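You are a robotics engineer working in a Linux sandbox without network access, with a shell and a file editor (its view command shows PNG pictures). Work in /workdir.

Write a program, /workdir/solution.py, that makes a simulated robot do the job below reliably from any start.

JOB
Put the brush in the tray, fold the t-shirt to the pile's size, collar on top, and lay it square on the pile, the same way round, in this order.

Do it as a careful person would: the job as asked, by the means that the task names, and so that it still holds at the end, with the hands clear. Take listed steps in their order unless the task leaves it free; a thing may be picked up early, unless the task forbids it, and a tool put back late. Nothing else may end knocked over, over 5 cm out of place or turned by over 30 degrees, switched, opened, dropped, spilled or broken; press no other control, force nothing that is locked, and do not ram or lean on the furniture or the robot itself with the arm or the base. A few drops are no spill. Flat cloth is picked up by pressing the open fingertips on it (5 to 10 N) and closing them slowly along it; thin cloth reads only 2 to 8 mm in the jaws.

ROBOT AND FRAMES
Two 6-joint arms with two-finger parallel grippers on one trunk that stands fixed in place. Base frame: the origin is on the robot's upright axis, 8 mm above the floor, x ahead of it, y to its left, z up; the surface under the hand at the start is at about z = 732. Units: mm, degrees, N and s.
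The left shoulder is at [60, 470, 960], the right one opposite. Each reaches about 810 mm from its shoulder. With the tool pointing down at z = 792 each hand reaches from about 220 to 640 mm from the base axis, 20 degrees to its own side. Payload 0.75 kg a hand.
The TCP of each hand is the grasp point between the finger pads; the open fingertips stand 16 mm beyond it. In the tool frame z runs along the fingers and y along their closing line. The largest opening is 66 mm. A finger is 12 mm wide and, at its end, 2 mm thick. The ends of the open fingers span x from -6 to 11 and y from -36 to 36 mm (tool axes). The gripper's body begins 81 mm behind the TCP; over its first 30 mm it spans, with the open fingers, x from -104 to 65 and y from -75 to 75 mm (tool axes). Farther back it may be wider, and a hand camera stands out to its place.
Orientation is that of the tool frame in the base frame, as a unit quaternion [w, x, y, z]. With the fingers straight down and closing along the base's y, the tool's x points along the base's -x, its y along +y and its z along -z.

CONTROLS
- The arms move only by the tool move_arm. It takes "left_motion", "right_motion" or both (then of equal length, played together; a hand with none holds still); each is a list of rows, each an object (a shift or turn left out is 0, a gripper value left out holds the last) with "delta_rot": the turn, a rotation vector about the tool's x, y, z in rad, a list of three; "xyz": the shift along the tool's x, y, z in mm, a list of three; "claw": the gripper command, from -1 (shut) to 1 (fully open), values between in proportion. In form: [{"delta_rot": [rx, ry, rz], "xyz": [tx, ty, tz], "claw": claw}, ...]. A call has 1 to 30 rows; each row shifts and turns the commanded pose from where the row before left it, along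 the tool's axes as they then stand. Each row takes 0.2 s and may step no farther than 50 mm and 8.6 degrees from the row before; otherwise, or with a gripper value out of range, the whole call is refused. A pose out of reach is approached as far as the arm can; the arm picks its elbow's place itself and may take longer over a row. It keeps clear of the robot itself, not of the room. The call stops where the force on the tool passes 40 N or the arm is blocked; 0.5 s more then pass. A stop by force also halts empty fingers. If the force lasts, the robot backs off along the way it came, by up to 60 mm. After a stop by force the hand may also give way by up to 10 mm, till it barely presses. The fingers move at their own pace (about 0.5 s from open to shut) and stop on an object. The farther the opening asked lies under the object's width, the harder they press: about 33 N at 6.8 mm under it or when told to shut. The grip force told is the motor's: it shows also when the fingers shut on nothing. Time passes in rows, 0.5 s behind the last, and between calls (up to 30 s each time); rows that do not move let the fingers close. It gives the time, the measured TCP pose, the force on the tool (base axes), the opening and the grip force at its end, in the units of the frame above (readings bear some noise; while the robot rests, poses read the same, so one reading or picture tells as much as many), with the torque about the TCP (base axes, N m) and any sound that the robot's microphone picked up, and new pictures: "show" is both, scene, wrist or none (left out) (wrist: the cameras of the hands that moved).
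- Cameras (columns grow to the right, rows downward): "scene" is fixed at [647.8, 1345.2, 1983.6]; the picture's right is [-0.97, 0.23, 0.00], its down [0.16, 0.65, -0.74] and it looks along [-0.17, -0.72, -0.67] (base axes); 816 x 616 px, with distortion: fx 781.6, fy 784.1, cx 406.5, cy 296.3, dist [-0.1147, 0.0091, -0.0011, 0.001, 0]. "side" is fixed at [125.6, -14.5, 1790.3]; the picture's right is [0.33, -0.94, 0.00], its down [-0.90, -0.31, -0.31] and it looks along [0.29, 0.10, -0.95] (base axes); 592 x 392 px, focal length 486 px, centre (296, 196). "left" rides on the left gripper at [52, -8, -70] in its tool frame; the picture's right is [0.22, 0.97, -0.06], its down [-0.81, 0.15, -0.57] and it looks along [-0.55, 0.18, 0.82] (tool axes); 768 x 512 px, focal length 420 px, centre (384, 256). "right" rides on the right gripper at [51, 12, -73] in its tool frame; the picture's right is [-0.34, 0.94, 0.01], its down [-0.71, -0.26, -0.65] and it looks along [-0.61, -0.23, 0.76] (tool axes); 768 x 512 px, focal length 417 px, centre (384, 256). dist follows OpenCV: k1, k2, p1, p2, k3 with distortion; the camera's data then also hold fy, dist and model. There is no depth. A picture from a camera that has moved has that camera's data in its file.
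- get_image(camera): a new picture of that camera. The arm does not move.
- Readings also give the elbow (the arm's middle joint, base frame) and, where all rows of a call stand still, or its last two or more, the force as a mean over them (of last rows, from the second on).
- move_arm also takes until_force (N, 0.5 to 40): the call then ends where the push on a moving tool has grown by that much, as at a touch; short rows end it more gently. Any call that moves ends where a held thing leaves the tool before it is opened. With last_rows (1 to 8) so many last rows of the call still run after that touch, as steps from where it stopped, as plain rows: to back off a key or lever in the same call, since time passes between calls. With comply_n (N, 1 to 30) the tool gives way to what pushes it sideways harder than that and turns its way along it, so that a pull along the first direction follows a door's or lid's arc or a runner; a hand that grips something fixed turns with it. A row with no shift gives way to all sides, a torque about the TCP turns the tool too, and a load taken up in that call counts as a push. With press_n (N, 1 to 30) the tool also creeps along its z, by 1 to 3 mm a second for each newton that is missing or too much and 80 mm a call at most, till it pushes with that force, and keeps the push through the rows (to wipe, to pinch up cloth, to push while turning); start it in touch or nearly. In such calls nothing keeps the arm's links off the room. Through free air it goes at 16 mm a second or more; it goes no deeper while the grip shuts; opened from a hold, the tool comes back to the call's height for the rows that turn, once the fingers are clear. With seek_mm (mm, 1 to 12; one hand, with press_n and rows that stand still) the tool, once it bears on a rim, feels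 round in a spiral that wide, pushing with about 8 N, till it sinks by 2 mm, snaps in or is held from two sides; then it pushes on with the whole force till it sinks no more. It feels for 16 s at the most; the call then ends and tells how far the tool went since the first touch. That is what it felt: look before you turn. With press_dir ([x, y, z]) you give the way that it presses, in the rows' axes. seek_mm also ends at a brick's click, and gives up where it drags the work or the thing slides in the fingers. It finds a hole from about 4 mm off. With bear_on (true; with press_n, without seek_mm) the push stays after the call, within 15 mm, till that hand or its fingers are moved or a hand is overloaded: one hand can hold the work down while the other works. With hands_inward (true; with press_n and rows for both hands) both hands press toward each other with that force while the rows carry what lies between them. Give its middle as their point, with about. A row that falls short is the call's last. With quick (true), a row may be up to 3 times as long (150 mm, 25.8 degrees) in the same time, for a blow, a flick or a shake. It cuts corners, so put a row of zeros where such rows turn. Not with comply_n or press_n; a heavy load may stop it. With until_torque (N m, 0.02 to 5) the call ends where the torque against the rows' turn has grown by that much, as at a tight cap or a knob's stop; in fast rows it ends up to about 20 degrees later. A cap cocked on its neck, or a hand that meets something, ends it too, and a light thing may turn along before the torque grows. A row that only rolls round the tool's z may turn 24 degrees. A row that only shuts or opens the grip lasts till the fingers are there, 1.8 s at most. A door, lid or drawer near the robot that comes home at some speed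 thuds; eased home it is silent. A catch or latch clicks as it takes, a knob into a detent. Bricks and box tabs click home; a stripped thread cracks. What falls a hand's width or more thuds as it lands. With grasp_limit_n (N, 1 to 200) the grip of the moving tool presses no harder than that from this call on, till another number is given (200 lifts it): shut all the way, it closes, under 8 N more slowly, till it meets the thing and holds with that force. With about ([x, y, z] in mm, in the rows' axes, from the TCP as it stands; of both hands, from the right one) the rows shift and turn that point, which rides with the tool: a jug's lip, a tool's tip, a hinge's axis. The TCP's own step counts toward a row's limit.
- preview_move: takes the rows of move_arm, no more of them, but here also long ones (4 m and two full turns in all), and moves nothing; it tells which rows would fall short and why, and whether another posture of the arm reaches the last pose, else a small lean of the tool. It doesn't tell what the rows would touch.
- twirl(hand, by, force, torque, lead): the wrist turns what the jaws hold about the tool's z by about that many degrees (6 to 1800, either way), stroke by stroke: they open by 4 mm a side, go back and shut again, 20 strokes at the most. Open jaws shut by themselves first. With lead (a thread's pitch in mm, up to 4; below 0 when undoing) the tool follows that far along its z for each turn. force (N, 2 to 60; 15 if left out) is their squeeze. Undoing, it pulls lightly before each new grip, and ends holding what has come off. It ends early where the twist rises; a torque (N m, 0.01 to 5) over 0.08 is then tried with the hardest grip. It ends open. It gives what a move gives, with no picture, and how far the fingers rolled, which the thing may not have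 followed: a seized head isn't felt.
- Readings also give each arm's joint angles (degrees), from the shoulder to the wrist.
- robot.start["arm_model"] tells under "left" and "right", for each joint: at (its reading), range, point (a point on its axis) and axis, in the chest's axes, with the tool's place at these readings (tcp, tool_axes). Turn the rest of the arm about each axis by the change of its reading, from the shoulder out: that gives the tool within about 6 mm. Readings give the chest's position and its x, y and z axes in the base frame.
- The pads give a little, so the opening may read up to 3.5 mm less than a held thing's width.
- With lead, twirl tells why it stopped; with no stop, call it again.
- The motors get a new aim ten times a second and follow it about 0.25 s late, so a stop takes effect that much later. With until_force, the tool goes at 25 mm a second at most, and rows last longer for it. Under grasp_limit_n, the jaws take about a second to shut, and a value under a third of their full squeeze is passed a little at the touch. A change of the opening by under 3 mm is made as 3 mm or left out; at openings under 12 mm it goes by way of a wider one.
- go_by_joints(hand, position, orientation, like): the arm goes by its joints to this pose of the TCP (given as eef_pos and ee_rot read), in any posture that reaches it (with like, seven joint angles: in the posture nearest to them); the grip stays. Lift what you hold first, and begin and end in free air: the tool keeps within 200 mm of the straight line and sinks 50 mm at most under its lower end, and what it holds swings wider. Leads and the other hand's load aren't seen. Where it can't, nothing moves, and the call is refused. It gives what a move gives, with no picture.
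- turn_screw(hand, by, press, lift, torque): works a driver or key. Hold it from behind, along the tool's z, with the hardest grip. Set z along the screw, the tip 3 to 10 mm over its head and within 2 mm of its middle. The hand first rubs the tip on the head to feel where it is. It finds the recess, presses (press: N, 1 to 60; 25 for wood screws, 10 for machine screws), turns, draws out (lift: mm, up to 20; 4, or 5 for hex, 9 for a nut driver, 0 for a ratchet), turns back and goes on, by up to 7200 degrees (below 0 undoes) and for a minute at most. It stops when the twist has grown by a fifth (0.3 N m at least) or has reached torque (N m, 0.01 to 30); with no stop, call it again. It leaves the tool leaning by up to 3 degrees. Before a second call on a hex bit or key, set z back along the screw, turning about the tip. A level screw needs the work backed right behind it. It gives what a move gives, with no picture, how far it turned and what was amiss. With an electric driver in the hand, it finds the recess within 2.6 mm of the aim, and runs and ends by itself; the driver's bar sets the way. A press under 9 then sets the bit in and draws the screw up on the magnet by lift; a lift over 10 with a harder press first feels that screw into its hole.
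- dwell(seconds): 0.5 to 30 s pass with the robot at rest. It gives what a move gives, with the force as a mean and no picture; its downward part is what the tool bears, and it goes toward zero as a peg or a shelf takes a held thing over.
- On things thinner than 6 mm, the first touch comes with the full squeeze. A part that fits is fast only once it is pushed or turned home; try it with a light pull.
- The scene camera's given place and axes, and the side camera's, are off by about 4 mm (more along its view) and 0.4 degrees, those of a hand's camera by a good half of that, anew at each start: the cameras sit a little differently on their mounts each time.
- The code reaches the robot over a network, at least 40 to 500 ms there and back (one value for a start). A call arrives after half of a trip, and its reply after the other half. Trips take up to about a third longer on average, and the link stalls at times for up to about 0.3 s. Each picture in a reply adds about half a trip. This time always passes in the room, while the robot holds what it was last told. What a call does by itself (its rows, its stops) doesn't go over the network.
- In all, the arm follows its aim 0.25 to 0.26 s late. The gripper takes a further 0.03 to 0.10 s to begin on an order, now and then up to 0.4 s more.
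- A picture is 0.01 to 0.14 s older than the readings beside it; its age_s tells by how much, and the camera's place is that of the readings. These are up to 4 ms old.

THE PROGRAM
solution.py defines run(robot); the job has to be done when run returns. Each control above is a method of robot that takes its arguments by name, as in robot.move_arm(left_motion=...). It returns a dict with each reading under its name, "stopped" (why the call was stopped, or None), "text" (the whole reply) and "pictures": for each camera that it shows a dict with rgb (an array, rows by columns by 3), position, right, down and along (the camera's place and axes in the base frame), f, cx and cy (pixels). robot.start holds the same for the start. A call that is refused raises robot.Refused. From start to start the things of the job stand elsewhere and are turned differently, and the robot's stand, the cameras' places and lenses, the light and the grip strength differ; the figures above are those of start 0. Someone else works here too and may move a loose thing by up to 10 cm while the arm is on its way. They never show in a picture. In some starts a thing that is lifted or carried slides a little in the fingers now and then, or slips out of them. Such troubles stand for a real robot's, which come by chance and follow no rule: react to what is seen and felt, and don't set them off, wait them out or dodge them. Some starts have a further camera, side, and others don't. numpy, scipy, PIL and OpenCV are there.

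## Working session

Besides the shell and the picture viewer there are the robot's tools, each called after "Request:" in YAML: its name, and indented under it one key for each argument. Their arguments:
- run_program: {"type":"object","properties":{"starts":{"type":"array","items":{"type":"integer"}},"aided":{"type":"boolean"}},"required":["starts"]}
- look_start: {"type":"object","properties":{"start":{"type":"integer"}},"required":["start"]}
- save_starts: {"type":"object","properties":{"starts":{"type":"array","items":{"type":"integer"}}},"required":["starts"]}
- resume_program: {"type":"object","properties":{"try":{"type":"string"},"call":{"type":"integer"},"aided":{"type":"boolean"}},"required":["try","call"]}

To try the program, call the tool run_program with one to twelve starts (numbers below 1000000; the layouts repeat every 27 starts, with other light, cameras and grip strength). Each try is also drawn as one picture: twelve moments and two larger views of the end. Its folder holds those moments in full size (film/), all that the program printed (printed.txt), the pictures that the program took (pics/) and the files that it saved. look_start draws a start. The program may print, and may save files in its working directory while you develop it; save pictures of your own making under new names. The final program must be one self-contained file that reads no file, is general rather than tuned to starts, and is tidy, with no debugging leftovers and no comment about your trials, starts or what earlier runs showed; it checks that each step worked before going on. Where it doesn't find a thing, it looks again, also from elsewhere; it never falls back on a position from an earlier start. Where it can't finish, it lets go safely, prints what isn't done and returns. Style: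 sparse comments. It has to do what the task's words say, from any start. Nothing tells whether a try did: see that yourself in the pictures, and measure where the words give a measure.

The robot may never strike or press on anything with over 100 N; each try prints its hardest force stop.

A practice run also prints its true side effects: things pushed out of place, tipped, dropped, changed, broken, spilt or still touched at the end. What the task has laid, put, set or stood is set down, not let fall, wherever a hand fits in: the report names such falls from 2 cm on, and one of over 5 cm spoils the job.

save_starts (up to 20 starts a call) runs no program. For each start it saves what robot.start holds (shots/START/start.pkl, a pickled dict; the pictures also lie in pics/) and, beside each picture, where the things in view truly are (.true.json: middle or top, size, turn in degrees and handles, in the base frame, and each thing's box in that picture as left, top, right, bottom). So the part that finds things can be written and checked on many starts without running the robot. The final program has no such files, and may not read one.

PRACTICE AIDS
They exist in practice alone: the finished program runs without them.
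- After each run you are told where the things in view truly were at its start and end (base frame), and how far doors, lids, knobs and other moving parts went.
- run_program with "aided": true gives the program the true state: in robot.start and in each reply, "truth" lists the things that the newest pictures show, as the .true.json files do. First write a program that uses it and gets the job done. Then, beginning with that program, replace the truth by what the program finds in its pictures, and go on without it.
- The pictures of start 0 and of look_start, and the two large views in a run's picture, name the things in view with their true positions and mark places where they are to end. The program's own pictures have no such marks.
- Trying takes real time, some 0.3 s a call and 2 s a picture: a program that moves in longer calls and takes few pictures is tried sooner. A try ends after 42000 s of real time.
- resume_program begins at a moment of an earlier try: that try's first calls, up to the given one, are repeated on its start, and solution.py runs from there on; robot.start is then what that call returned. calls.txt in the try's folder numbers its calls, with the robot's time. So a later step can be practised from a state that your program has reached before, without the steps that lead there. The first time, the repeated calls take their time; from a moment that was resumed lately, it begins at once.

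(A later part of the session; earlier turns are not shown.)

```bash
cd /workdir && cat src/d_eyes.py
```

```text
# ---------------------------------------------------------------- seeing

HIDDEN, TABLE, CLOTH, WOOD, GREY, OTHER = range(6)
CELL = 5.0
FLOOR_PLAN = np.stack(np.meshgrid(np.arange(50, 1000, CELL), np.arange(-950, 700, CELL), indexing="ij"), -1)
FINGER = np.array([[x, y, 3] for x in (-8, 13) for y in (-3, 6)] + [[x, y, -60] for x in (-28, 28) for y in (-2, 45)])

# Nominal outlines (mm, a collar toward +x) and the heights of foot and rim. The fit may stretch an outline
# along and across, raise its rim, taper it, and shift and turn its foot, each by about as much as give says.
Shape = namedtuple("Shape", "name label ground outline heights give")
SHIRT = Shape("t-shirt", CLOTH, (TABLE,), mirrored([(146, 0), (151, 50), (162, 69), (139, 112), (139, 214), (94, 214),
                                                    (20, 324), (-95, 251), (-82, 215), (-141, 215)]),
              (1, 6), (0.02, 0.02, 1, 0, 0, 0, 0))
PILE = Shape("pile", CLOTH, (TABLE,), mirrored([(131, 0), (136, 48), (146, 62), (131, 78), (120, 112), (-141, 108)]),
             (3, 37), (0.03, 0.03, 3, 0.02, 10, 10, 3))
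FOLDED = Shape("folded t-shirt", CLOTH, (TABLE,), mirrored([(146, 0), (151, 50), (162, 69), (139, 114), (-141, 114)]),
               (2, 12), (0.04, 0.1, 4, 0.05, 0, 0, 0))
STACK = Shape("stack", CLOTH, (TABLE,), mirrored([(138, 0), (142, 50), (150, 65), (130, 116), (-143, 114)]),
              (3, 62), (0.04, 0.05, 6, 0.04, 10, 10, 3))
BRUSH = Shape("brush", WOOD, (TABLE, CLOTH, GREY), rectangle(125, 42, 3), (22, 34), (0.06, 0.06, 2, 0, 0, 0, 0))
TRAY = Shape("tray", GREY, (TABLE, CLOTH), rectangle(171, 85, 5), (2, 23), (0.06, 0.06, 2, 0, 0, 0, 0))


def grown(mask, size):
    return cv2.dilate(mask.astype(np.uint8), cv2.getStructuringElement(cv2.MORPH_ELLIPSE, (size, size))) > 0


def opened(mask, size):
    return grown(~grown(~mask, size), size)


def patches(mask, seeds):
    """The connected parts of a mask that are largely made of seeds."""
    parts = cv2.connectedComponents(mask.astype(np.uint8))[1]
    return mask & (np.bincount(parts.ravel(), seeds.ravel()) > 0.4 * np.bincount(parts.ravel()))[parts]


def covered(outline):
    cells = np.round((outline - FLOOR_PLAN[0, 0]) / CELL).astype(np.int32)
    return cv2.fillPoly(np.zeros(FLOOR_PLAN.shape[:2], np.uint8), [cells[:, ::-1].copy()], 1) > 0


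def room_map(blocked):
    """A function giving the distance of points from the blocked cells of the floor plan."""
    room = CELL * cv2.distanceTransform((~blocked).astype(np.uint8), cv2.DIST_L2, 5).clip(0, 200)

    def at(xy):
        cells = np.round((xy - FLOOR_PLAN[0, 0]) / CELL).astype(int).clip(0, np.array(room.shape) - 1)
        return room[cells[..., 0], cells[..., 1]]
    return at


def commonest(samples):
    counts, bounds = np.histogram(samples[:, 0], 100, (-1, 1))
    peak = bounds[np.convolve(counts, [1, 2, 3, 2, 1], "same").argmax()] + 0.01
    return np.median(samples[abs(samples[:, 0] - peak) < 0.06], 0)


class Belief:
    """A Gaussian estimate of named groups of unknowns."""

    def __init__(self):
        self.mean, self.cov, self.slots = np.zeros(0), np.zeros((0, 0)), {}

    def __getitem__(self, name):
        return self.mean[self.slots[name]]

    def assume(self, name, mean, doubt):
        """Starts the leading unknowns of a group afresh."""
        if name not in self.slots:
            self.slots[name] = len(self.mean) + np.arange(len(mean))
            self.mean, self.cov = np.pad(self.mean, (0, len(mean))), np.pad(self.cov, (0, len(mean)))
        slots = self.slots[name][:len(mean)]
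        self.cov[slots], self.cov[:, slots] = 0, 0
        self.mean[slots], self.cov[slots, slots] = mean, np.square(doubt)

    def learn(self, rounds):
        """Gauss-Newton steps; each round lists terms (groups, function of them giving misfits in sigmas)."""
        prior, cov = self.mean, self.cov
        for terms in rounds:
            weight, pull = np.zeros_like(cov), np.zeros_like(prior)
            for names, misfit in terms:
                slots = np.concatenate([self.slots[n] for n in names])
                cuts = np.cumsum([len(self.slots[n]) for n in names])[:-1]
                free = cov[slots, slots] > 0
                errors = misfit(*np.split(self.mean[slots], cuts))
                slopes = np.array([misfit(*np.split(self.mean[slots] + nudge, cuts)) - errors
                                   for nudge in 1e-4 * np.eye(len(slots))[free]]) / 1e-4
                weight[np.ix_(slots[free], slots[free])] += slopes @ slopes.T
                pull[slots[free]] -= slopes @ errors
            self.cov = np.linalg.solve(np.eye(len(cov)) + cov @ weight, cov)
            self.mean = prior + self.cov @ (pull + weight @ (self.mean - prior))


class View:
    """A picture, with its pixels sorted by colour, and the camera that took it."""

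    def __init__(self, belief, name, picture, pose=None, width=OPEN):
        self.belief, self.name = belief, name
        self.groups = (name,) if pose is None else (name, name + " arm")
        self.joints = None if pose is None else linkage(name, *pose)
        self.position = np.array(picture["position"], float)
        self.axes = np.stack([picture[k] for k in ("right", "down", "along")], 1)
        self.focal = np.array([picture["f"], picture.get("fy") or picture["f"]])
        self.centre = np.array([picture["cx"], picture["cy"]]) - 0.5
        self.dist = np.zeros(5) if picture.get("dist") is None else np.array(picture["dist"], float)
        red, green, blue = np.log(cv2.split(cv2.GaussianBlur(picture["rgb"].astype(np.float32), (0, 0), 1.0) + 3))
        self.colours = np.dstack([blue - red, green - (red + blue) / 2, (red + green + blue) / 3])
        self.fingers = np.zeros(red.shape, np.uint8)
        for side in () if pose is None else (-1, 1):
            finger = pose.tip + (FINGER + (0, width / 2, 0)) * (1, side, 1) @ pose.axes.T
            pixels = self.pixels((finger - self.position) @ self.axes)
            cv2.fillConvexPoly(self.fingers, cv2.convexHull(pixels.astype(np.int32)), 1)
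        self.labels = None

    def camera(self, mount, arm=None):
        position = self.position + self.axes @ mount[3:]
        axes = self.axes @ Rotation.from_rotvec(mount[:3], degrees=True).as_matrix()
        swing, shift = (np.eye(3), 0) if arm is None else misread(self.joints, arm)
        return swing @ position + shift, swing @ axes

    def believed(self):
        return self.camera(*(self.belief[g] for g in self.groups))

    def pixels(self, d):
        x, y = np.moveaxis(d[..., :2] / np.maximum(d[..., 2:], 1), -1, 0)
        k1, k2, p1, p2, k3 = self.dist
        r = np.minimum(x * x + y * y, 1)
        scale = 1 + r * (k1 + r * (k2 + r * k3)) + np.clip(2 * (p1 * y + p2 * x), -0.1, 0.1)
        return np.stack([x * scale + p2 * r, y * scale + p1 * r], -1) * self.focal + self.centre

    def from_above(self, image, z):
        """The image laid out on the floor plan, as if all in it were at height z."""
        position, axes = self.believed()
        pixels = self.pixels((FLOOR_PLAN - position[:2]) @ axes[:2] + (z - position[2]) * axes[2])
        return cv2.remap(image, pixels.clip(-9, 9999).astype(np.float32), None, cv2.INTER_NEAREST)

    def bright_colours(self, z):
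        in_front = (abs(FLOOR_PLAN - (480, -60)) < (250, 520)).all(-1)
        colours = self.from_above(self.colours, z)[in_front]
        return colours[(colours[:, 2] > np.percentile(self.colours[..., 2], 90) - 0.8) & (abs(colours[:, 1]) < 0.22)]

    def classify(self, table, cloth):
        blue = (self.colours[..., 0] - table[0]) / (cloth[0] - table[0])
        green = self.colours[..., 1] - table[1] - blue.clip(0, 1) * (cloth[1] - table[1])
        light = self.colours[..., 2] - table[2]
        plain, woody = abs(green) < 0.13, (light > -1.0) & (abs(green) < 0.3)
        wood = woody & (blue < -0.32)
        for paled_by_sheen in (-0.22, 0.2):
            wood |= patches(woody & (blue < paled_by_sheen), wood)
        rules = [(WOOD, wood),
                 (TABLE, plain & (blue < 0.26) & (light > -0.7)),
                 (CLOTH, plain & (blue > 0.76) & (light > -0.7)),
                 (HIDDEN, self.fingers > 0),
                 (TABLE, plain & (blue < 0.15) & (light > -1.3)),
                 (CLOTH, plain & (blue > 0.82) & (light > -1.3)),
                 (GREY, plain & (blue > 0.3) & (light < 0))]
        self.labels = np.select([r[1] for r in rules], [r[0] for r in rules], OTHER).astype(np.uint8)

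    def edges(self, shape):
        """Pairs of lines of sight: on the border of a shape's colour, and a pixel farther in."""
        inner, outer = (cv2.distanceTransform((~opened(mask, 3)).astype(np.uint8), cv2.DIST_L2, 3)
                        for mask in (self.labels == shape.label, np.isin(self.labels, shape.ground)))
        inside = inner < outer
        edge = grown(inside, 3) & grown(~inside, 3) & (inner < 4) & (outer < 4) & grown(opened(inside, 9), 5)
        blurred = cv2.GaussianBlur(inside.astype(np.float32), (0, 0), 2.5)
        inward = np.stack([cv2.Sobel(blurred, -1, *order)[edge] for order in ((1, 0), (0, 1))], -1)
        pixels = np.argwhere(edge)[:, ::-1]
        if not len(pixels):
            return np.zeros((2, 0, 3))
        flat = (np.stack([pixels, pixels + inward]) - self.centre) / self.focal
        flat = cv2.undistortPoints(flat.reshape(-1, 1, 2), np.eye(3), self.dist).reshape(2, -1, 2)
        return np.dstack([flat, np.ones(flat.shape[:2])])


def hits(camera, rays, z):
    position, rays = camera[0], rays @ camera[1].T
    return position[:2] + rays[..., :2] * ((z - position[2]) / np.minimum(rays[..., 2], -0.05))[..., None]


def on_shape(shape, values, table, camera, rays, level):
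    """Where lines of sight pass a thing, in its outline's coordinates; level runs from its foot (0) to its rim (1)."""
    z = table + shape.heights[0] + level * (shape.heights[1] + values[5] - shape.heights[0])
    local = to_local(values, hits(camera, rays, z))
    local = np.where(np.less(level, 0.5)[..., None], to_local(values[7:], local), local) / values[3:5]
    return local * (1 - values[6] * local[..., :1] / 140 * (0, 1))


class Scene:
    """What is known of the table, the things on it, and the errors of the arms and cameras."""

    def __init__(self):
        self.belief, self.palettes = Belief(), {}
        self.belief.assume("table", [TABLE_HEIGHT], [10])
        for name in ("scene", "side"):
            self.belief.assume(name, np.zeros(6), [0.3, 0.3, 0.3, 3, 3, 6])
        for h in HANDS:
            self.belief.assume(h, np.zeros(6), [0.2, 0.2, 0.2, 1.5, 1.5, 3])
            self.belief.assume(h + " arm", np.zeros(9), [3, 2, 2, 5, 2, 4, 4, 4, 3])
            tips = [SHOULDER[h] + point(r * heading(-SIDE[h] * a), -200) for r in (380, 560) for a in (10, 50)]
            self.belief.learn([[self.nearly_true(h, Pose(tip, down())) for tip in tips]])

    @staticmethod
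    def nearly_true(hand, pose):
        def misfit(errors):
            swing, shift = misread(linkage(hand, *pose), errors)
            return (swing @ pose.tip + shift - pose.tip) / 6
        return (hand + " arm",), misfit

    @property
    def table(self):
        return self.belief["table"][0]

    def place(self, shape):
        return self.belief[shape.name][:3]

    def outline(self, shape):
        return to_world(self.place(shape), shape.outline * self.belief[shape.name][3:5])

    def size(self, shape):
        return np.ptp(shape.outline, axis=0) * self.belief[shape.name][3:5]

    def top(self, shape):
        return self.table + shape.heights[1] + self.belief[shape.name][5] + 3

    def learn_colours(self, views):
        """Each camera's colours of the table and the cloth: the commonest warm one and the commonest blue one."""
        for name in {v.name for v in views}:
            colours = np.vstack([v.bright_colours(self.table) for v in views if v.name == name])
            warm = colours[colours[:, 0] < 0.03]
            table = commonest(warm) if len(warm) > 100 else np.array([-0.25, 0.03, 4.9])
            blue = colours[colours[:, 0] > table[0] + 0.42]
            self.palettes[name] = table, commonest(blue) if len(blue) > 100 else table + (0.6, -0.05, 0)
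        for view in views:
            view.classify(*self.palettes[view.name])

    def search(self, shape, views, near=None, within=150, angles=range(-90, 90, 10), besides=(), holding=()):
        """The best score (1 is perfect) and place for a shape in the views seen from above."""
        labels = np.array([v.from_above(v.labels, self.table + 0.8 * shape.heights[1]) for v in views])
        own = np.isin(labels, [s.label for s in (shape, *holding)])
        # Grey says little against a thing, since it may be an arm in front of it.
        yes, no = own.sum(0), (np.where(labels == GREY, 0.1, 1) * (np.isin(labels, shape.ground) & ~own)).sum(0)
        evidence = np.float32((yes - no) / np.maximum(yes + no, 0.15))
        for other in besides:
            evidence[covered(self.outline(other))] = 0
        allowed = True if near is None else norm(FLOOR_PLAN - near[:2]) < within
        radius = int(norm(shape.outline).max() / CELL) + 6
        window = CELL * np.mgrid[-radius:radius + 1, -radius:radius + 1].reshape(2, -1).T
        depth = nearest_on(shape.outline, window)[0].reshape(2 * radius + 1, -1)
        found = []
        for angle in angles:
            turned = cv2.warpAffine(depth, cv2.getRotationMatrix2D((radius, radius), angle, 1), depth.shape, borderValue=-99)
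            inside, around = (cv2.filter2D(evidence, -1, part / part.sum(), borderType=cv2.BORDER_CONSTANT)
                              for part in (turned > 5, abs(turned + 16) < 10))
            scores = np.minimum(inside, (inside - around) / 2) * allowed
            found.append((scores.max(), *FLOOR_PLAN.reshape(-1, 2)[scores.argmax()], angle))
        return max(found)[0], np.array(max(found)[1:])

    def edge_term(self, shape, view, rays, gate):
        """Matches a view's edges to a thing's outline, about one for every 8 mm, and gives their misfit."""
        values, camera, levels = self.belief[shape.name], view.believed(), np.linspace(0, 1, 4)
        passing = on_shape(shape, values, self.table, camera, rays[:, :, None], levels)
        _, keep = np.unique(np.round(passing[0, :, -1] / 10) @ (1, 1000), return_index=True)
        keep = keep[norm(passing[0, keep, -1]) < norm(shape.outline).max() + 2 * gate + 40]
        rays, (spots, inner) = rays[0, keep], passing[:, keep].reshape(2, -1, 2)
        depth, spot, normal = nearest_on(shape.outline, spots)
        level = depth.reshape(-1, 4).argmax(1)
        pick = 4 * np.arange(len(level)) + level
        inward = (inner - spots)[pick]
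        steepness = -(rays @ camera[1][2]) / norm(rays)
        good = (abs(depth[pick]) < 2 * gate) & (steepness > 0.3) & (dot(inward, normal[pick]) > 0.7 * norm(inward))
        rays, level, pick = rays[good], levels[level[good]], pick[good]
        grain = (camera[0][2] - self.table) / steepness[good] ** 2 / view.focal[0]
        sigma = np.hypot(3 + 40 * shape.give[3], 2 * grain) * np.hypot(1, 2 * depth[pick] / gate) * max(1, gate / 12)

        def misfit(values, table, *errors):
            return dot(on_shape(shape, values, table, view.camera(*errors), rays, level) - spot[pick], normal[pick]) / sigma
        return (shape.name, "table", *view.groups), misfit, depth[pick]

    def refine(self, shape, views, gates=(14, 8, 5, 4)):
        """Fits all unknowns to the shape's edges in these views; gives about how many of them agree."""
        edges = [(view, view.edges(shape)) for view in views]
        self.belief.learn([self.edge_term(shape, *edge, gate)[:2] for edge in edges] for gate in gates)
        return sum(np.exp(-(self.edge_term(shape, *edge, 4)[2] / 2.5) ** 2).sum() for edge in edges)

    def suppose(self, shape, place):
        if shape.name not in self.belief.slots:
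            self.belief.assume(shape.name, [0, 0, 0, 1, 1, 0, 0, 0, 0, 0], [0, 0, 0, *shape.give])
        self.belief.assume(shape.name, place, [20, 20, 10])

    def find(self, shape, views, gates=(14, 8, 5, 4), turns=(0,), **where):
        """Searches for a shape and fits it; of several turns, keeps the one that its edges bear out."""
        score, place = self.search(shape, views, **where)
        self.score = score
        if score < 0.58:
            return False
        self.suppose(shape, place)
        belief, fits = self.belief, []
        mean, cov = belief.mean, belief.cov
        for angle in turns:
            belief.mean, belief.cov = mean.copy(), cov.copy()
            self.suppose(shape, place + (0, 0, angle))
            fits.append((self.refine(shape, views, gates), belief.mean, belief.cov))
        self.fits = [round(f[0]) for f in fits]
        _, belief.mean, belief.cov = max(fits, key=lambda fit: fit[0])
        return True

    def chart(self, views):
        """The cells of the floor plan that most views show as free table, and those behind them that are not."""
        ballots = {}
        for view in views:
            labels = view.from_above(view.labels, self.table)
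            plain = view.from_above(view.colours[..., 2], self.table) < self.palettes[view.name][0][2] + 0.22
            ballot = opened((labels == TABLE) & plain, 5), np.isin(labels, (TABLE, GREY, OTHER))
            ballots.setdefault(tuple(view.position.round()), []).append(ballot)
        free, seen = np.sum([np.any(ballot, 0) for ballot in ballots.values()], 0)
        clear = free > 0.42 * seen
        for shape in (SHIRT, PILE, BRUSH, TRAY):
            clear |= grown(covered(self.outline(shape)), 9)
        parts = cv2.connectedComponents(clear.astype(np.uint8))[1]
        clear = ~opened(parts != np.bincount(parts[clear]).argmax(), 5)
        return clear, ~clear & (np.cumsum(clear, 0) > 8)
```

```bash
cd /workdir && sed -n 1,290p src/e_job.py
```

```text
# ---------------------------------------------------------------- the job

FIXED = ("scene", "side")
VIEWING = np.array([down(*angles) for angles in itertools.product(range(0, 360, 15), range(-30, 31, 10), range(-30, 31, 15))])
GRASPING = np.array(list(itertools.product((0, 180), range(-30, 46, 5), range(-35, 36, 5))))


class Job:
    def __init__(self, robot):
        self.robot, self.scene = robot, Scene()
        self.arms = Arms(robot, self.scene.belief)
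        self.lenses, self.obstacles = {}, {}
        self.right_limit, self.pile = -600.0, PILE
        self.clutter = np.zeros(FLOOR_PLAN.shape[:2], bool)
        self.clear = self.home = self.spot = self.dock = self.collar_side = None

    # ---- looking and getting about

    def view(self, name, picture):
        on_hand = (self.arms.reading(name), self.arms.width(name)) if name in HANDS else ()
        view = View(self.scene.belief, name, picture, *on_hand)
        if name in self.scene.palettes:
            view.classify(*self.scene.palettes[name])
        if on_hand:
            tip, axes = on_hand[0]
            self.lenses[name] = (view.position - tip) @ axes, view.axes @ (0, -0.2, 0.98) @ axes
        return view

    def look(self, *cameras):
        cameras = [c for c in cameras if c != "side" or c in self.robot.start["pictures"]]
        return [self.view(c, self.robot.get_image(camera=c)["pictures"][c]) for c in cameras]

    def hazards(self):
        """The table, the unknown room beyond its right end, and the things found on it."""
        table, off_clutter = self.scene.table, room_map(self.clutter)

        def surroundings(points):
            height = points[..., 2] - table
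            return (cramp(2 * np.minimum(height, points[..., 1] - self.right_limit))
                    + 4 * cramp(np.maximum(off_clutter(points[..., :2]) - 15, height - 220), 0))
        return [surroundings, *(box(*o) for o in self.obstacles.values())]

    def fly(self, goals, height=130, width=None):
        if not self.arms.fly(goals, self.scene.table + height, self.hazards(), width):
            raise Trouble("an arm is held up on its way")

    def vantage(self, hand, target, distance):
        """A pose from which the hand's camera looks down on target."""
        lens, sight = self.lenses[hand]
        tips = point(target, self.scene.table) - VIEWING @ (lens + distance * sight)
        slant = np.degrees(np.arccos(np.clip(-(VIEWING @ sight)[:, 2], -1, 1)))
        change = np.degrees(Rotation.from_matrix(self.arms.aim(hand).axes.T @ VIEWING).magnitude())
        costs = strain(hand, tips, VIEWING, self.hazards()) + (slant / 18) ** 2 + (change / 90) ** 2
        if costs.min() > UNFIT:
            easy = SHOULDER[hand][:2] + (380, -100 * SIDE[hand])
            return self.vantage(hand, easy + 0.8 * (target[:2] - easy), 0.95 * distance + 15)
        return Pose(tips[costs.argmin()], VIEWING[costs.argmin()])

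    def look_down(self, targets, distance, *cameras):
        self.fly({h: self.vantage(h, target, distance) for h, target in targets.items()}, width=OPEN)
        return self.look(*targets, *cameras)

    def park(self, *hands):
        self.fly({h: Pose(np.array([370, 400 * SIDE[h], self.scene.table + 300]), down(-65 * SIDE[h])) for h in hands}, width=OPEN)

    def easiest(self, hand, tips, axes, extra=0):
        costs = strain(hand, np.broadcast_to(tips, axes.shape[:-1]), axes, self.hazards()) + extra
        return costs.min(), costs.argmin()

    def approach(self, goals):
        """Brings both hands to neighbouring poses, each from its own side."""
        self.fly({h: Pose(goal.tip + (0, 130 * SIDE[h], 70), goal.axes) for h, goal in goals.items()}, width=OPEN)
        if not self.arms.follow({h: [raised(goal, 40), goal] for h, goal in goals.items()}):
            self.arms.move(goals, step=20)

    def hunt(self, shape, views, hand, targets, **how):
        """Finds a shape in the views, adding views of the targets for as long as it does not show."""
        for target in targets:
            if self.scene.find(shape, views, **how):
                return
            views += self.look_down({hand: target}, 400, *FIXED)
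        if not self.scene.find(shape, views, **how):
            raise Trouble(f"the {shape.name} is not to be seen")

    def has_moved(self, shape, views, besides=()):
        """Judged coarsely, since the hands hide much of the thing; if so, it is found anew."""
        scene, before = self.scene, self.scene.place(shape)
        where = dict(near=before, besides=besides, angles=before[2] + np.arange(-48, 49, 8))
        (score, now), (old_score, _) = (scene.search(shape, views, within=r, **where) for r in (150, 8))
        return score > max(0.7, old_score + 0.15) and norm((now - before)[:2]) > 18 and scene.find(shape, views, **where)

    @staticmethod
    def sweep(hand):
        return [SHOULDER[hand][:2] + r * heading(-SIDE[hand] * a) for r, a in ((330, 30), (400, -5), (580, 10), (600, 35))]

    def survey(self):
        scene = self.scene
        views = [self.view(*item) for item in self.robot.start["pictures"].items()]
        self.park(*HANDS)
        views += self.look(*HANDS, *FIXED)
        scene.learn_colours(views)
        wide = (50, 35, 25, 16, 10, 6, 4, 4)
        score, shirt = scene.search(SHIRT, views, angles=range(0, 360, 10))
        if score < 0.4:
            shirt = np.array([420, 0, 180])
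        views += self.look_down({h: shirt[:2] + (0, 240 * SIDE[h]) for h in HANDS}, 400, *FIXED)
        self.fly({h: Pose(point(shirt[:2] + (-70, 230 * SIDE[h]), scene.table + 170), turn("y", -35) @ down(-90 * SIDE[h], -5))
                  for h in HANDS})
        views += self.look(*HANDS)
        scene.learn_colours(views)
        self.hunt(SHIRT, views, "right", self.sweep("right"), gates=wide, angles=range(0, 360, 6))
        self.hunt(PILE, views, "right", self.sweep("right"), besides=[SHIRT], turns=(0, 180))
        self.hunt(TRAY, views, "left", self.sweep("left"), near=SHOULDER["left"], within=560)
        self.right_limit = scene.outline(PILE)[:, 1].min() - 75
        views += self.look_down({"left": scene.place(TRAY), "right": scene.place(PILE)}, 380, *FIXED)
        self.hunt(PILE, views, "right", [], besides=[SHIRT], turns=(0, 180))
        scene.refine(TRAY, views[-4:])
        self.hunt(BRUSH, views, "right", self.sweep("right")[::-1])
        self.clear, self.clutter = scene.chart(views)

    # ---- the brush

    def brush_grasp(self, hand, floor):
        place = self.scene.place(BRUSH)
        axes = np.array([down(place[2] + yaw, pitch, roll) for yaw, pitch, roll in GRASPING])
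        tips = point(place, floor + 26) + 8 * axes[..., 2]
        cost, i = self.easiest(hand, tips, axes, (GRASPING[:, 1] / 22) ** 2 + (GRASPING[:, 2] / 12) ** 2)
        return cost, Pose(tips[i], axes[i]), GRASPING[i, 1]

    def holds_brush(self, hand):
        return 25 < self.arms.width(hand) < 56

    def floor_under(self, place):
        return self.scene.table + 7 * (nearest_on(self.scene.outline(SHIRT), place[None, :2])[0][0] > 0)

    def pick_brush(self, hand):
        """Gives the pitch at which the hand holds the brush, or None if it was not where it was expected."""
        arms, scene = self.arms, self.scene
        expected = scene.place(BRUSH)
        _, grasp, pitch = self.brush_grasp(hand, self.floor_under(expected))
        self.fly({hand: withdrawn(grasp, 85)}, 110, OPEN)
        scene.find(BRUSH, self.look(hand), near=expected)
        off = scene.place(BRUSH) - expected
        if norm(off[:2]) > 20 or abs(wrap(off[2], 180)) > 12:
            return None
        grasp = Pose(grasp.tip + point(off, 0), turn("z", wrap(off[2], 180)) @ grasp.axes)
        for distance, step, within in ((30, 20, 3), (0, 12, 5)):
            if not arms.move({hand: withdrawn(grasp, distance)}, step=step):
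                return None
            arms.settle({hand: withdrawn(grasp, distance)}, within)
        arms.grip(hand, 0)
        NOTE(self, "grasp", {hand: grasp})
        if self.holds_brush(hand):
            arms.move({hand: raised(grasp, 40)}, step=20)
        return pitch if self.holds_brush(hand) else None

    def tray_pose(self, hand, pitch):
        place = self.scene.place(TRAY)
        axes = np.array([down(place[2] + yaw, pitch) for yaw in (0, 180)])
        tips = point(place, self.scene.table + 30) + 8 * axes[..., 2]
        cost, i = self.easiest(hand, tips, axes)
        return Pose(tips[i], axes[i])

    def relay_pose(self, pitch):
        """Where to set the brush down for the left hand to take it upright."""
        options, hazards = [], self.hazards()
        for x, y, yaw in itertools.product(range(340, 481, 20), range(-40, 121, 20), range(0, 91, 15)):
            spot, axes = np.array([x, y]), down(yaw, pitch)
            tip = point(spot, self.floor_under(spot) + 26) + 8 * axes[:, 2]
            cost = strain("right", tip, axes, hazards) + self.easiest("left", tip, np.array([down(yaw), down(yaw + 180)]))[0]
            cost += (norm(spot - self.scene.place(SHIRT)[:2]) / 150) ** 2 + (max(0, self.scene.place(SHIRT)[0] - 70 - x) / 25) ** 2
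            options.append((cost + abs(abs(yaw) - 70) / 100, Pose(tip, axes)))
        return min(options, key=lambda o: o[0])[1]

    def carry_brush(self, hand, goal, height):
        self.arms.fly({hand: raised(goal, height)}, goal.tip[2] + height, self.hazards())
        return self.holds_brush(hand)

    def set_brush_down(self, hand, goal):
        arms = self.arms
        arms.settle({hand: raised(goal, 42)}, along=(1, 1, 0))
        arms.move({hand: raised(goal, 12)}, step=14)
        arms.touch_down({hand: goal}, 6, most=16)
        arms.grip(hand, arms.width(hand) + 14)
        arms.move({hand: withdrawn(goal, 70)}, step=25)

    def deliver_brush(self, hand, pitch):
        """The left hand takes the brush to the tray, the right hand to where the left can reach it."""
        for _ in range(3):
            goal = self.tray_pose(hand, pitch) if hand == "left" else self.relay_pose(pitch)
            if not self.carry_brush(hand, goal, 42):
                return
            if hand == "right" or not self.has_moved(TRAY, self.look(hand, *FIXED)):
                break
        self.set_brush_down(hand, goal)

    def stow_brush(self):
        arms, scene = self.arms, self.scene
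        for _ in range(10):
            costs = {h: self.brush_grasp(h, scene.table)[0] for h in HANDS}
            hand, other = HANDS if costs["left"] < max(4, costs["right"]) else HANDS[::-1]
            if SIDE[other] * arms.pose(other).tip[1] < 330:
                self.park(other)
            pitch = self.pick_brush(hand)
            if pitch is not None:
                self.deliver_brush(hand, pitch)
            views = self.look_down({hand: scene.place(BRUSH) if pitch is None else arms.pose(hand).tip}, 300, *FIXED)
            self.hunt(BRUSH, views, hand, self.sweep(hand))
            NOTE(self, "brush", None, (), hand, pitch, round(costs[hand], 1), errs(self))
            if hand == "left":
                scene.find(TRAY, views, near=scene.place(TRAY), holding=[BRUSH])
            if nearest_on(scene.outline(TRAY), scene.outline(BRUSH))[0].min() > 0:
                self.obstacles["tray"] = scene.place(TRAY), scene.size(TRAY) / 2, scene.table + 45
                return
        raise Trouble("the brush does not end up in the tray")

    # ---- the t-shirt

    def room(self, *shapes):
        """Distances from the clutter and these things, and from the table's edges."""
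        blocked = np.any([self.clutter] + [covered(self.scene.outline(shape)) for shape in (TRAY, *shapes)], 0)
        return room_map(blocked), room_map(~self.clear)

    def crosswise(self, place):
        """A garment's place, headed across it from the edge that the hands hold."""
        return point(place, wrap(place[2] - 90 * self.collar_side))

    def fold_line(self):
        return shifted(self.crosswise(self.scene.place(SHIRT)), -PINCH_LINE)

    def choose_pinch(self):
        options = []
        for side, at_collar, at_bottom in itertools.product((1, -1), (112, 95), (112, 95, 80, 62)):
            self.collar_side = side
            grips = dict(zip(HANDS[::side], (side * at_collar, -side * at_bottom)))
            stations = first_fold(self.fold_line(), np.zeros(3), self.scene.table, side)[:3]
            cost = route(stations, grips, self.hazards())[0] + ((112 - at_collar) ** 2 + (112 - at_bottom) ** 2) / 25 ** 2
            options.append((cost, side, grips))
        cost, self.collar_side, grips = min(options, key=lambda o: o[0])
        return grips

    def first_route(self, spot, grips, facing_as=None):
        stations = first_fold(self.fold_line(), spot, self.scene.table, self.collar_side)
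        return route(stations, grips, self.hazards(), facing_as)

    def choose_places(self, grips):
        """Where to fold the shirt, and where to bring the pile, so that both hands reach both."""
        z, (room, inset), hazards = self.scene.table, self.room(), self.hazards()
        footprint = rectangle(2 * HALF_WIDTH + 10, 310, 20)
        rim = np.linspace(footprint, np.roll(footprint, 1, 0), 6).reshape(-1, 2)

        def rated(xs, ys, angles, height, rows, least_inset):
            places = [np.array(p, float) for p in itertools.product(xs, ys, angles)]
            return [(route(stations_over(p, height, rows), EDGE_GRIPS, hazards)[0] + (30 / room(to_world(p, rim)).min()) ** 2, p)
                    for p in places if room(to_world(p, rim)).min() > 20 and inset(p[:2]) > least_inset]

        docks = rated(range(340, 501, 20), range(-240, -139, 25), (-12, 0, 12), self.scene.top(PILE), LAY[1::2], 90)
        spots = rated(range(450, 601, 30), range(70, 211, 28), range(-30, 31, 15), z, TAKE[1:] + LAY[3:4], 140)
        pairs, home = {}, self.scene.place(PILE)
        for (spot_cost, spot), (dock_cost, dock) in itertools.product(spots, docks):
            if gap_between(to_world(spot, footprint), to_world(dock, footprint)) > 35:
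                cost = spot_cost + 2 * dock_cost + self.collar_side * dock[2] / 15 + max(0, dock[0] + 40 - home[0]) / 20
                pairs.setdefault(tuple(spot), []).append((cost, spot, dock))
        best = sorted((min(p, key=lambda o: o[0]) for p in pairs.values()), key=lambda o: o[0])[:30]
        if not best:
            raise Trouble("there is no room to fold the t-shirt")
        cost, self.spot, self.dock = min(((cost + self.first_route(spot, grips)[0], spot, dock)
                                          for cost, spot, dock in best), key=lambda o: o[0])
        return cost

    def holds_cloth(self, least=2):
        return all(least < self.arms.width(h) < 25 for h in HANDS)

    def learn_height(self, thickness):
        """Both hands bear on the table through this much cloth."""
        def resting(hand):
            pose = self.arms.reading(hand)
            corners = pose.tip + np.array([[x, y * self.arms.width(hand) / 2, 0] for x in (-6, 11) for y in (-1, 1)]) @ pose.axes.T

            def misfit(errors, table):
                swing, shift = misread(linkage(hand, *pose), errors)
                return ((corners @ swing[2]).min() + shift[2] - table - thickness) / 1.5
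            return (hand + " arm", "table"), misfit
        self.scene.belief.learn([[resting(h) for h in HANDS if self.arms.push(h) > 7]])

    def pinch(self, poses, force, least):
        """Presses both open hands on the shirt, shuts them slowly and lifts a little; tells whether both hold it."""
        arms, on_cloth = self.arms, {h: raised(p[1], 12) for h, p in poses.items()}
```

```bash
cd /workdir && sed -n 290,560p src/e_job.py
```

```text
        arms, on_cloth = self.arms, {h: raised(p[1], 12) for h, p in poses.items()}
        above = {h: raised(p, 22) for h, p in on_cloth.items()}
        arms.move(above, width=OPEN)
        arms.settle(above)
        arms.touch_down(on_cloth, force)
        self.learn_height(1)
        widths = [54, 42, 30, 18, 6, 0, 0]
        arms.play({h: [raised(arms.command[h], 0.7 * (-1) ** k) for k in range(len(widths))] for h in HANDS}, widths)
        NOTE(self, "pinch", on_cloth)
        if self.holds_cloth(least) and arms.move({h: p[2] for h, p in poses.items()}, step=30) and self.holds_cloth(least):
            return True
        arms.move({h: raised(p, 10) for h, p in on_cloth.items()}, step=20)
        arms.play({h: [arms.command[h]] for h in HANDS}, [OPEN])
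        return False

    def let_go(self, back):
        """Opens the upper fingers off the cloth and draws the lower ones out backward."""
        arms = self.arms
        arms.play({h: [gaping(arms.command[h], by) for by in (12, 24)] for h in HANDS}, [22, 34])
        arms.carry({h: [moved(arms.aim(h), point(out * back, up)) for out, up in ((20, 10), (40, 35), (45, 90))]
                    for h in HANDS}, 25)

    def lower(self, poses):
        """Lays the hanging shirt down along these poses, the hands' sag made up for."""
        arms = self.arms
        sag = {h: np.clip(p[0].tip[2] - arms.pose(h).tip[2] - 6, -10, 20) for h, p in poses.items()}
        aims = {h: [raised(pose, sag[h] * np.clip((row[1] - 60) / 200, 0, 1)) for pose, row in zip(p, LAY)]
                for h, p in poses.items()}
        arms.move({h: p[0] for h, p in aims.items()})
        self.robot.dwell(seconds=0.5)
        NOTE(self, "lay", {h: p[0] for h, p in poses.items()}, FIXED[:1])
        arms.carry({h: p[1:] for h, p in aims.items()}, 21)
        arms.settle({h: p[-1] for h, p in poses.items()}, 4)
        NOTE(self, "laid", {h: p[-1] for h, p in poses.items()}, FIXED + HANDS)

    def lay(self, poses, place):
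        """Carries the shirt through the rest of a route and leaves it at place."""
        arms, top = self.arms, -len(LAY)
        arms.carry({h: p[:top + 1] for h, p in poses.items()}, 35)
        self.lower({h: p[top:] for h, p in poses.items()})
        held = self.holds_cloth()
        self.let_go(-heading(place[2]))
        if not held:
            raise Trouble("the t-shirt slipped from the fingers")

    def fold_shirt(self):
        scene = self.scene
        for force, least in ((12, 5), (15, 5), (18, 5), (20, 2)):
            self.park(*HANDS)
            self.hunt(SHIRT, self.look(*HANDS, *FIXED), "right", [scene.place(SHIRT)], near=scene.place(SHIRT),
                      angles=scene.place(SHIRT)[2] + np.arange(-24, 25, 6))
            grips = self.choose_pinch()
            cost = self.choose_places(grips)
            NOTE(self, "plan", None, (), self.collar_side, grips, self.spot, self.dock, round(cost, 1))
            if cost > 4 * UNFIT:
                raise Trouble("the t-shirt is out of reach")
            self.approach({h: p[0] for h, p in self.first_route(self.spot, grips)[1].items()})
            views = self.look(*HANDS, *FIXED)
            if self.has_moved(SHIRT, views, [PILE]):
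                continue
            scene.refine(SHIRT, views[:2])
            if self.pinch(self.first_route(self.spot, grips, self.arms.command)[1], force, least):
                poses = self.first_route(self.spot, grips, self.arms.command)[1]
                self.lay({h: p[3:] for h, p in poses.items()}, self.spot)
                return
        raise Trouble("the fingers get no hold of the t-shirt")

    def find_folded(self, views):
        self.hunt(FOLDED, views, "left", [self.spot + (0, 150, 0)], near=self.spot, within=120, besides=[PILE],
                  angles=self.spot[2] + 90 * self.collar_side + np.arange(-24, 25, 6), gates=(25, 16, 10, 7, 6))

    def measure_folded(self):
        views = self.look_down({"left": self.spot, "right": self.scene.place(PILE)}, 400, *FIXED)
        self.find_folded(views)
        self.track_pile(self.scene.place(PILE), views)
        NOTE(self, "folded")

    # ---- the pile

    def track_pile(self, expected, views=None, besides=(FOLDED,)):
        views = views or self.look_down({"right": expected}, 400, *FIXED)
        self.hunt(self.pile, views, "right", self.sweep("right")[:2], near=expected, within=200, besides=besides,
                  angles=expected[2] + np.arange(-56, 57, 7))

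    def stroke_toll(self, way, z, besides):
        """Rates a millimetre of a stroke by the right hand's strain and the room left round the pile."""
        (room, inset), hazards = self.room(*besides), self.hazards()
        tips = np.insert(FLOOR_PLAN[:150:5, :230:5, None], 2, z, -1).repeat(len(way.axes), 2)
        strains = np.dstack([(strain("right", tips, turn("z", angle) @ way.axes, hazards) + way.dislike).min(-1)
                             for angle in range(0, 361, 20)]).clip(0, 70)

        def toll(places, contacts):
            rim = to_world(places[..., None, :], RIM)
            x, y = np.moveaxis(to_world(places, contacts[..., :2]) - FLOOR_PLAN[0, 0], -1, 0) / (5 * CELL)
            lacks = [map_coordinates(strains, (x, y, (places[..., 2] + contacts[..., 2]) % 360 / 20), order=1, cval=70),
                     1.5 * (25 - room(rim).min(-1)), 80 - inset(places[..., :2]), DECK_FRONT + 6 - rim[..., 0].min(-1)]
            return (20 + (np.maximum(lacks, 0) ** 2).sum(0)) / 5000
        return toll

    def stroke_path(self, way, z, contact, places):
        """The cost and poses of the right hand on the moving pile, with room to come at it and to back off."""
        back = -way.run_up * heading(contact[2])
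        places = np.vstack([shifted(places[0], *back), places, shifted(places[-1], *(0.8 * back))])
        tips = np.insert(to_world(places, contact[:2]), 2, z, -1)
        axes = turn("z", places[:, 2:] + contact[2]) @ way.axes[:, None]
        costs = strain("right", np.broadcast_to(tips, axes.shape[:-1]), axes, self.hazards()).max(1) + way.dislike
        change = Rotation.from_matrix(self.arms.aim("right").axes.T @ axes[:, 0]).magnitude()
        best = np.argmin(costs + change ** 2 / 4)
        return costs[best], [Pose(*p) for p in zip(tips, axes[best])]

    def drag(self, path):
        arms = self.arms
        self.fly({"right": raised(path[0], 22)}, 110, OPEN)
        arms.settle({"right": raised(path[0], 22)}, 5)
        if self.has_moved(PILE, self.look("right", *FIXED), [FOLDED]):
            return False
        sunk = arms.touch_down({"right": path[0]}, 10, most=25)["right"]
        if arms.follow({"right": [raised(p, -sunk) for p in path]}, 16):
            arms.settle({"right": raised(path[-1], -sunk)}, 6, along=(1, 1, 0))
        NOTE(self, "drawn", {"right": path[-1]})
        arms.move({"right": raised(arms.pose("right"), 50)}, step=25)
        return True

    def nudge(self, path):
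        arms = self.arms
        self.fly({"right": raised(path[0], 30)}, 140, 8)
        arms.move({"right": raised(path[0], 3)}, step=10)
        arms.settle({"right": path[0]})
        cuts = np.linspace(1, len(path) - 1, 3 + int(norm(path[-2].tip - path[1].tip) / 100)).astype(int)
        arms.trace("right", [[glide(*path[:2], 0.6)]] + [path[a:b] for a, b in zip(cuts, cuts[1:])], 12)
        end = moved(arms.pose("right"), path[-1].tip - path[-2].tip + 10 * UP)
        arms.carry({"right": [end, raised(end, 50), raised(end, 100)]}, 25)
        return True

    def next_stroke(self, course, way, z):
        """The hand's path and the pile's next place, or nothing if it is best left as it lies."""
        place, options = self.scene.place(self.pile), [(0, None)]
        for gain, contact, length in course.strokes(place):
            if gain > max(o[0] for o in options):
                places = slid(place, contact, np.linspace(0, length, 12))
                cost, path = self.stroke_path(way, z, contact, places)
                options.append((gain - cost / 25, (path, places[-1], [[*contact, length]], cost)))
        return max(options, key=lambda o: o[0])[1]

    def slide_pile(self, goal):
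        scene = self.scene
        act, way, z, besides = ((self.drag, DRAGGING, scene.top(PILE), [FOLDED]) if self.pile is PILE
                                else (self.nudge, PUSHING, scene.table + 8, []))
        course = Course(scene.place(self.pile), goal, way.contacts, self.stroke_toll(way, z, besides))
        for _ in range(14):
            place, stroke = scene.place(self.pile), self.next_stroke(course, way, z)
            if not stroke:
                return
            NOTE(self, "stroke", None, (), np.array(stroke[2]).tolist(), "to", stroke[1].round())
            NOTE(self, "lean", None, (), (100 * stroke[0][0].axes[:, 2]).round(), stroke[3].round(1))
            path, expected = stroke[:2]
            if act(path) and self.home is None:
                self.home = place
            self.track_pile(expected, besides=besides)
            NOTE(self, "tracked")

    def fetch_pile(self):
        """Only the right hand reaches the pile where it lies, and laying the shirt takes both."""
        self.park("left")
        self.slide_pile(self.dock + (0, 0, 90 * self.collar_side))

    def second_route(self, facing_as=None):
        scene = self.scene
        spot = shifted(self.crosswise(scene.place(FOLDED)), HALF_WIDTH - scene.size(FOLDED)[1] / 2)
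        goal = self.crosswise(shifted(scene.place(PILE), -4))
        hazards = self.hazards() + [box(scene.place(PILE), scene.size(PILE) / 2, scene.top(PILE))]
        return route(second_fold(spot, goal, scene.table, scene.top(PILE), self.collar_side), EDGE_GRIPS, hazards, facing_as)

    def take_edge(self, poses, deeper, least):
        """Slides the lower fingers under the folded shirt's near edge and lifts it; tells whether both hold it."""
        arms, ahead = self.arms, heading(self.crosswise(self.scene.place(FOLDED))[2])
        inside = {h: gaping(moved(p[2], point(deeper * ahead, -deeper / 3)), 48) for h, p in poses.items()}
        outside = {h: moved(p, point(-(42 + deeper) * ahead, 0)) for h, p in inside.items()}
        arms.move({h: raised(p, 16) for h, p in outside.items()}, step=25, width=56)
        arms.move({h: raised(p, 2) for h, p in outside.items()}, step=7)
        arms.settle(outside, 2.5)
        arms.move(inside, step=9)
        NOTE(self, "in2", inside)
        widths = [44, 32, 20, 8, 0]
        arms.play({h: [raised(gaping(arms.command[h], max(w, 8) - 56), 1.5 * (w == 0)) for w in widths] for h in HANDS}, widths)
        NOTE(self, "shut2", {h: p[2] for h, p in poses.items()})
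        if self.holds_cloth(least) and arms.move({h: p[3] for h, p in poses.items()}, step=30) and self.holds_cloth(least):
            return True
        arms.move({h: raised(p[2], 8) for h, p in poses.items()}, step=15)
        self.let_go(-ahead)
        return False

    def stack_shirt(self):
        scene = self.scene
        for deeper, least in ((0, 4), (4, 4), (8, 4), (12, 2)):
            cost, poses = self.second_route()
            NOTE(self, "plan2", None, (), round(cost, 1))
            if cost > 4 * UNFIT:
                raise Trouble("the pile is out of the left hand's reach")
            self.approach({h: p[0] for h, p in poses.items()})
            scene.refine(FOLDED, self.look(*HANDS), (10, 6))
            poses = self.second_route(self.arms.command)[1]
            if self.take_edge(poses, deeper, least):
                self.lay({h: p[4:] for h, p in poses.items()}, self.crosswise(scene.place(PILE)))
                self.park(*HANDS)
                NOTE(self, "stacked", None, FIXED)
                return
            self.park(*HANDS)
            views = self.look_down({"left": self.spot}, 400, "right", *FIXED)
            self.find_folded(views)
            self.track_pile(scene.place(PILE), views)
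        raise Trouble("the fingers get no hold of the folded t-shirt")

    def check_stack(self):
        scene, self.pile = self.scene, STACK
        self.track_pile(scene.place(PILE), besides=())
        NOTE(self, "tracked")
        bare, covered_now = scene.place(PILE), scene.place(STACK)
        shift, turned = to_local(bare, covered_now[:2]), wrap(covered_now[2] - bare[2])
        if abs(shift).max() > 25 or abs(turned) > 12 or (scene.size(STACK) - scene.size(PILE)).max() > 40:
            raise Trouble("the t-shirt does not lie square on the pile")

    def return_pile(self):
        if self.home is not None:
            self.slide_pile(self.home)
            off = self.scene.place(self.pile) - self.home
            if norm(off[:2]) > 45 or abs(wrap(off[2])) > 25:
                raise Trouble("the pile does not go back to its place")

    def leave_off(self):
        """Sets down whatever the hands hold, and takes them clear."""
        arms = self.arms
        holding = {h: arms.aim(h) for h in HANDS if 2 < arms.width(h) < 56 and arms.state[h + "_finger_force"] > 2}
        if holding:
            low = {h: raised(p, min(0, self.scene.table + 85 - p.tip[2])) for h, p in holding.items()}
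            arms.touch_down(low, 8, most=min(p.tip[2] for p in low.values()) - self.scene.table - 18)
            arms.play({h: [arms.command[h]] for h in holding}, [OPEN])
        self.park(*HANDS)


def run(robot):
    job = Job(robot)

    def done(aim, *steps):
        try:
            for step in steps:
                step()
        except (Trouble, robot.Refused) as problem:
            print(f"Not done: {aim} ({problem}).")
            return False
        return True

    stages = [("putting the brush in the tray", job.survey, job.stow_brush),
              ("folding the t-shirt", job.fold_shirt, job.measure_folded),
              ("laying it on the pile", job.fetch_pile, job.stack_shirt, job.check_stack)]
    for i, (_, *steps) in enumerate(stages):
        if not done(", ".join(stage[0] for stage in stages[i:]), *steps):
            done("letting go", job.leave_off)
            break
    done("sliding the pile back", job.return_pile)
    done("taking the hands clear", job.leave_off)
```

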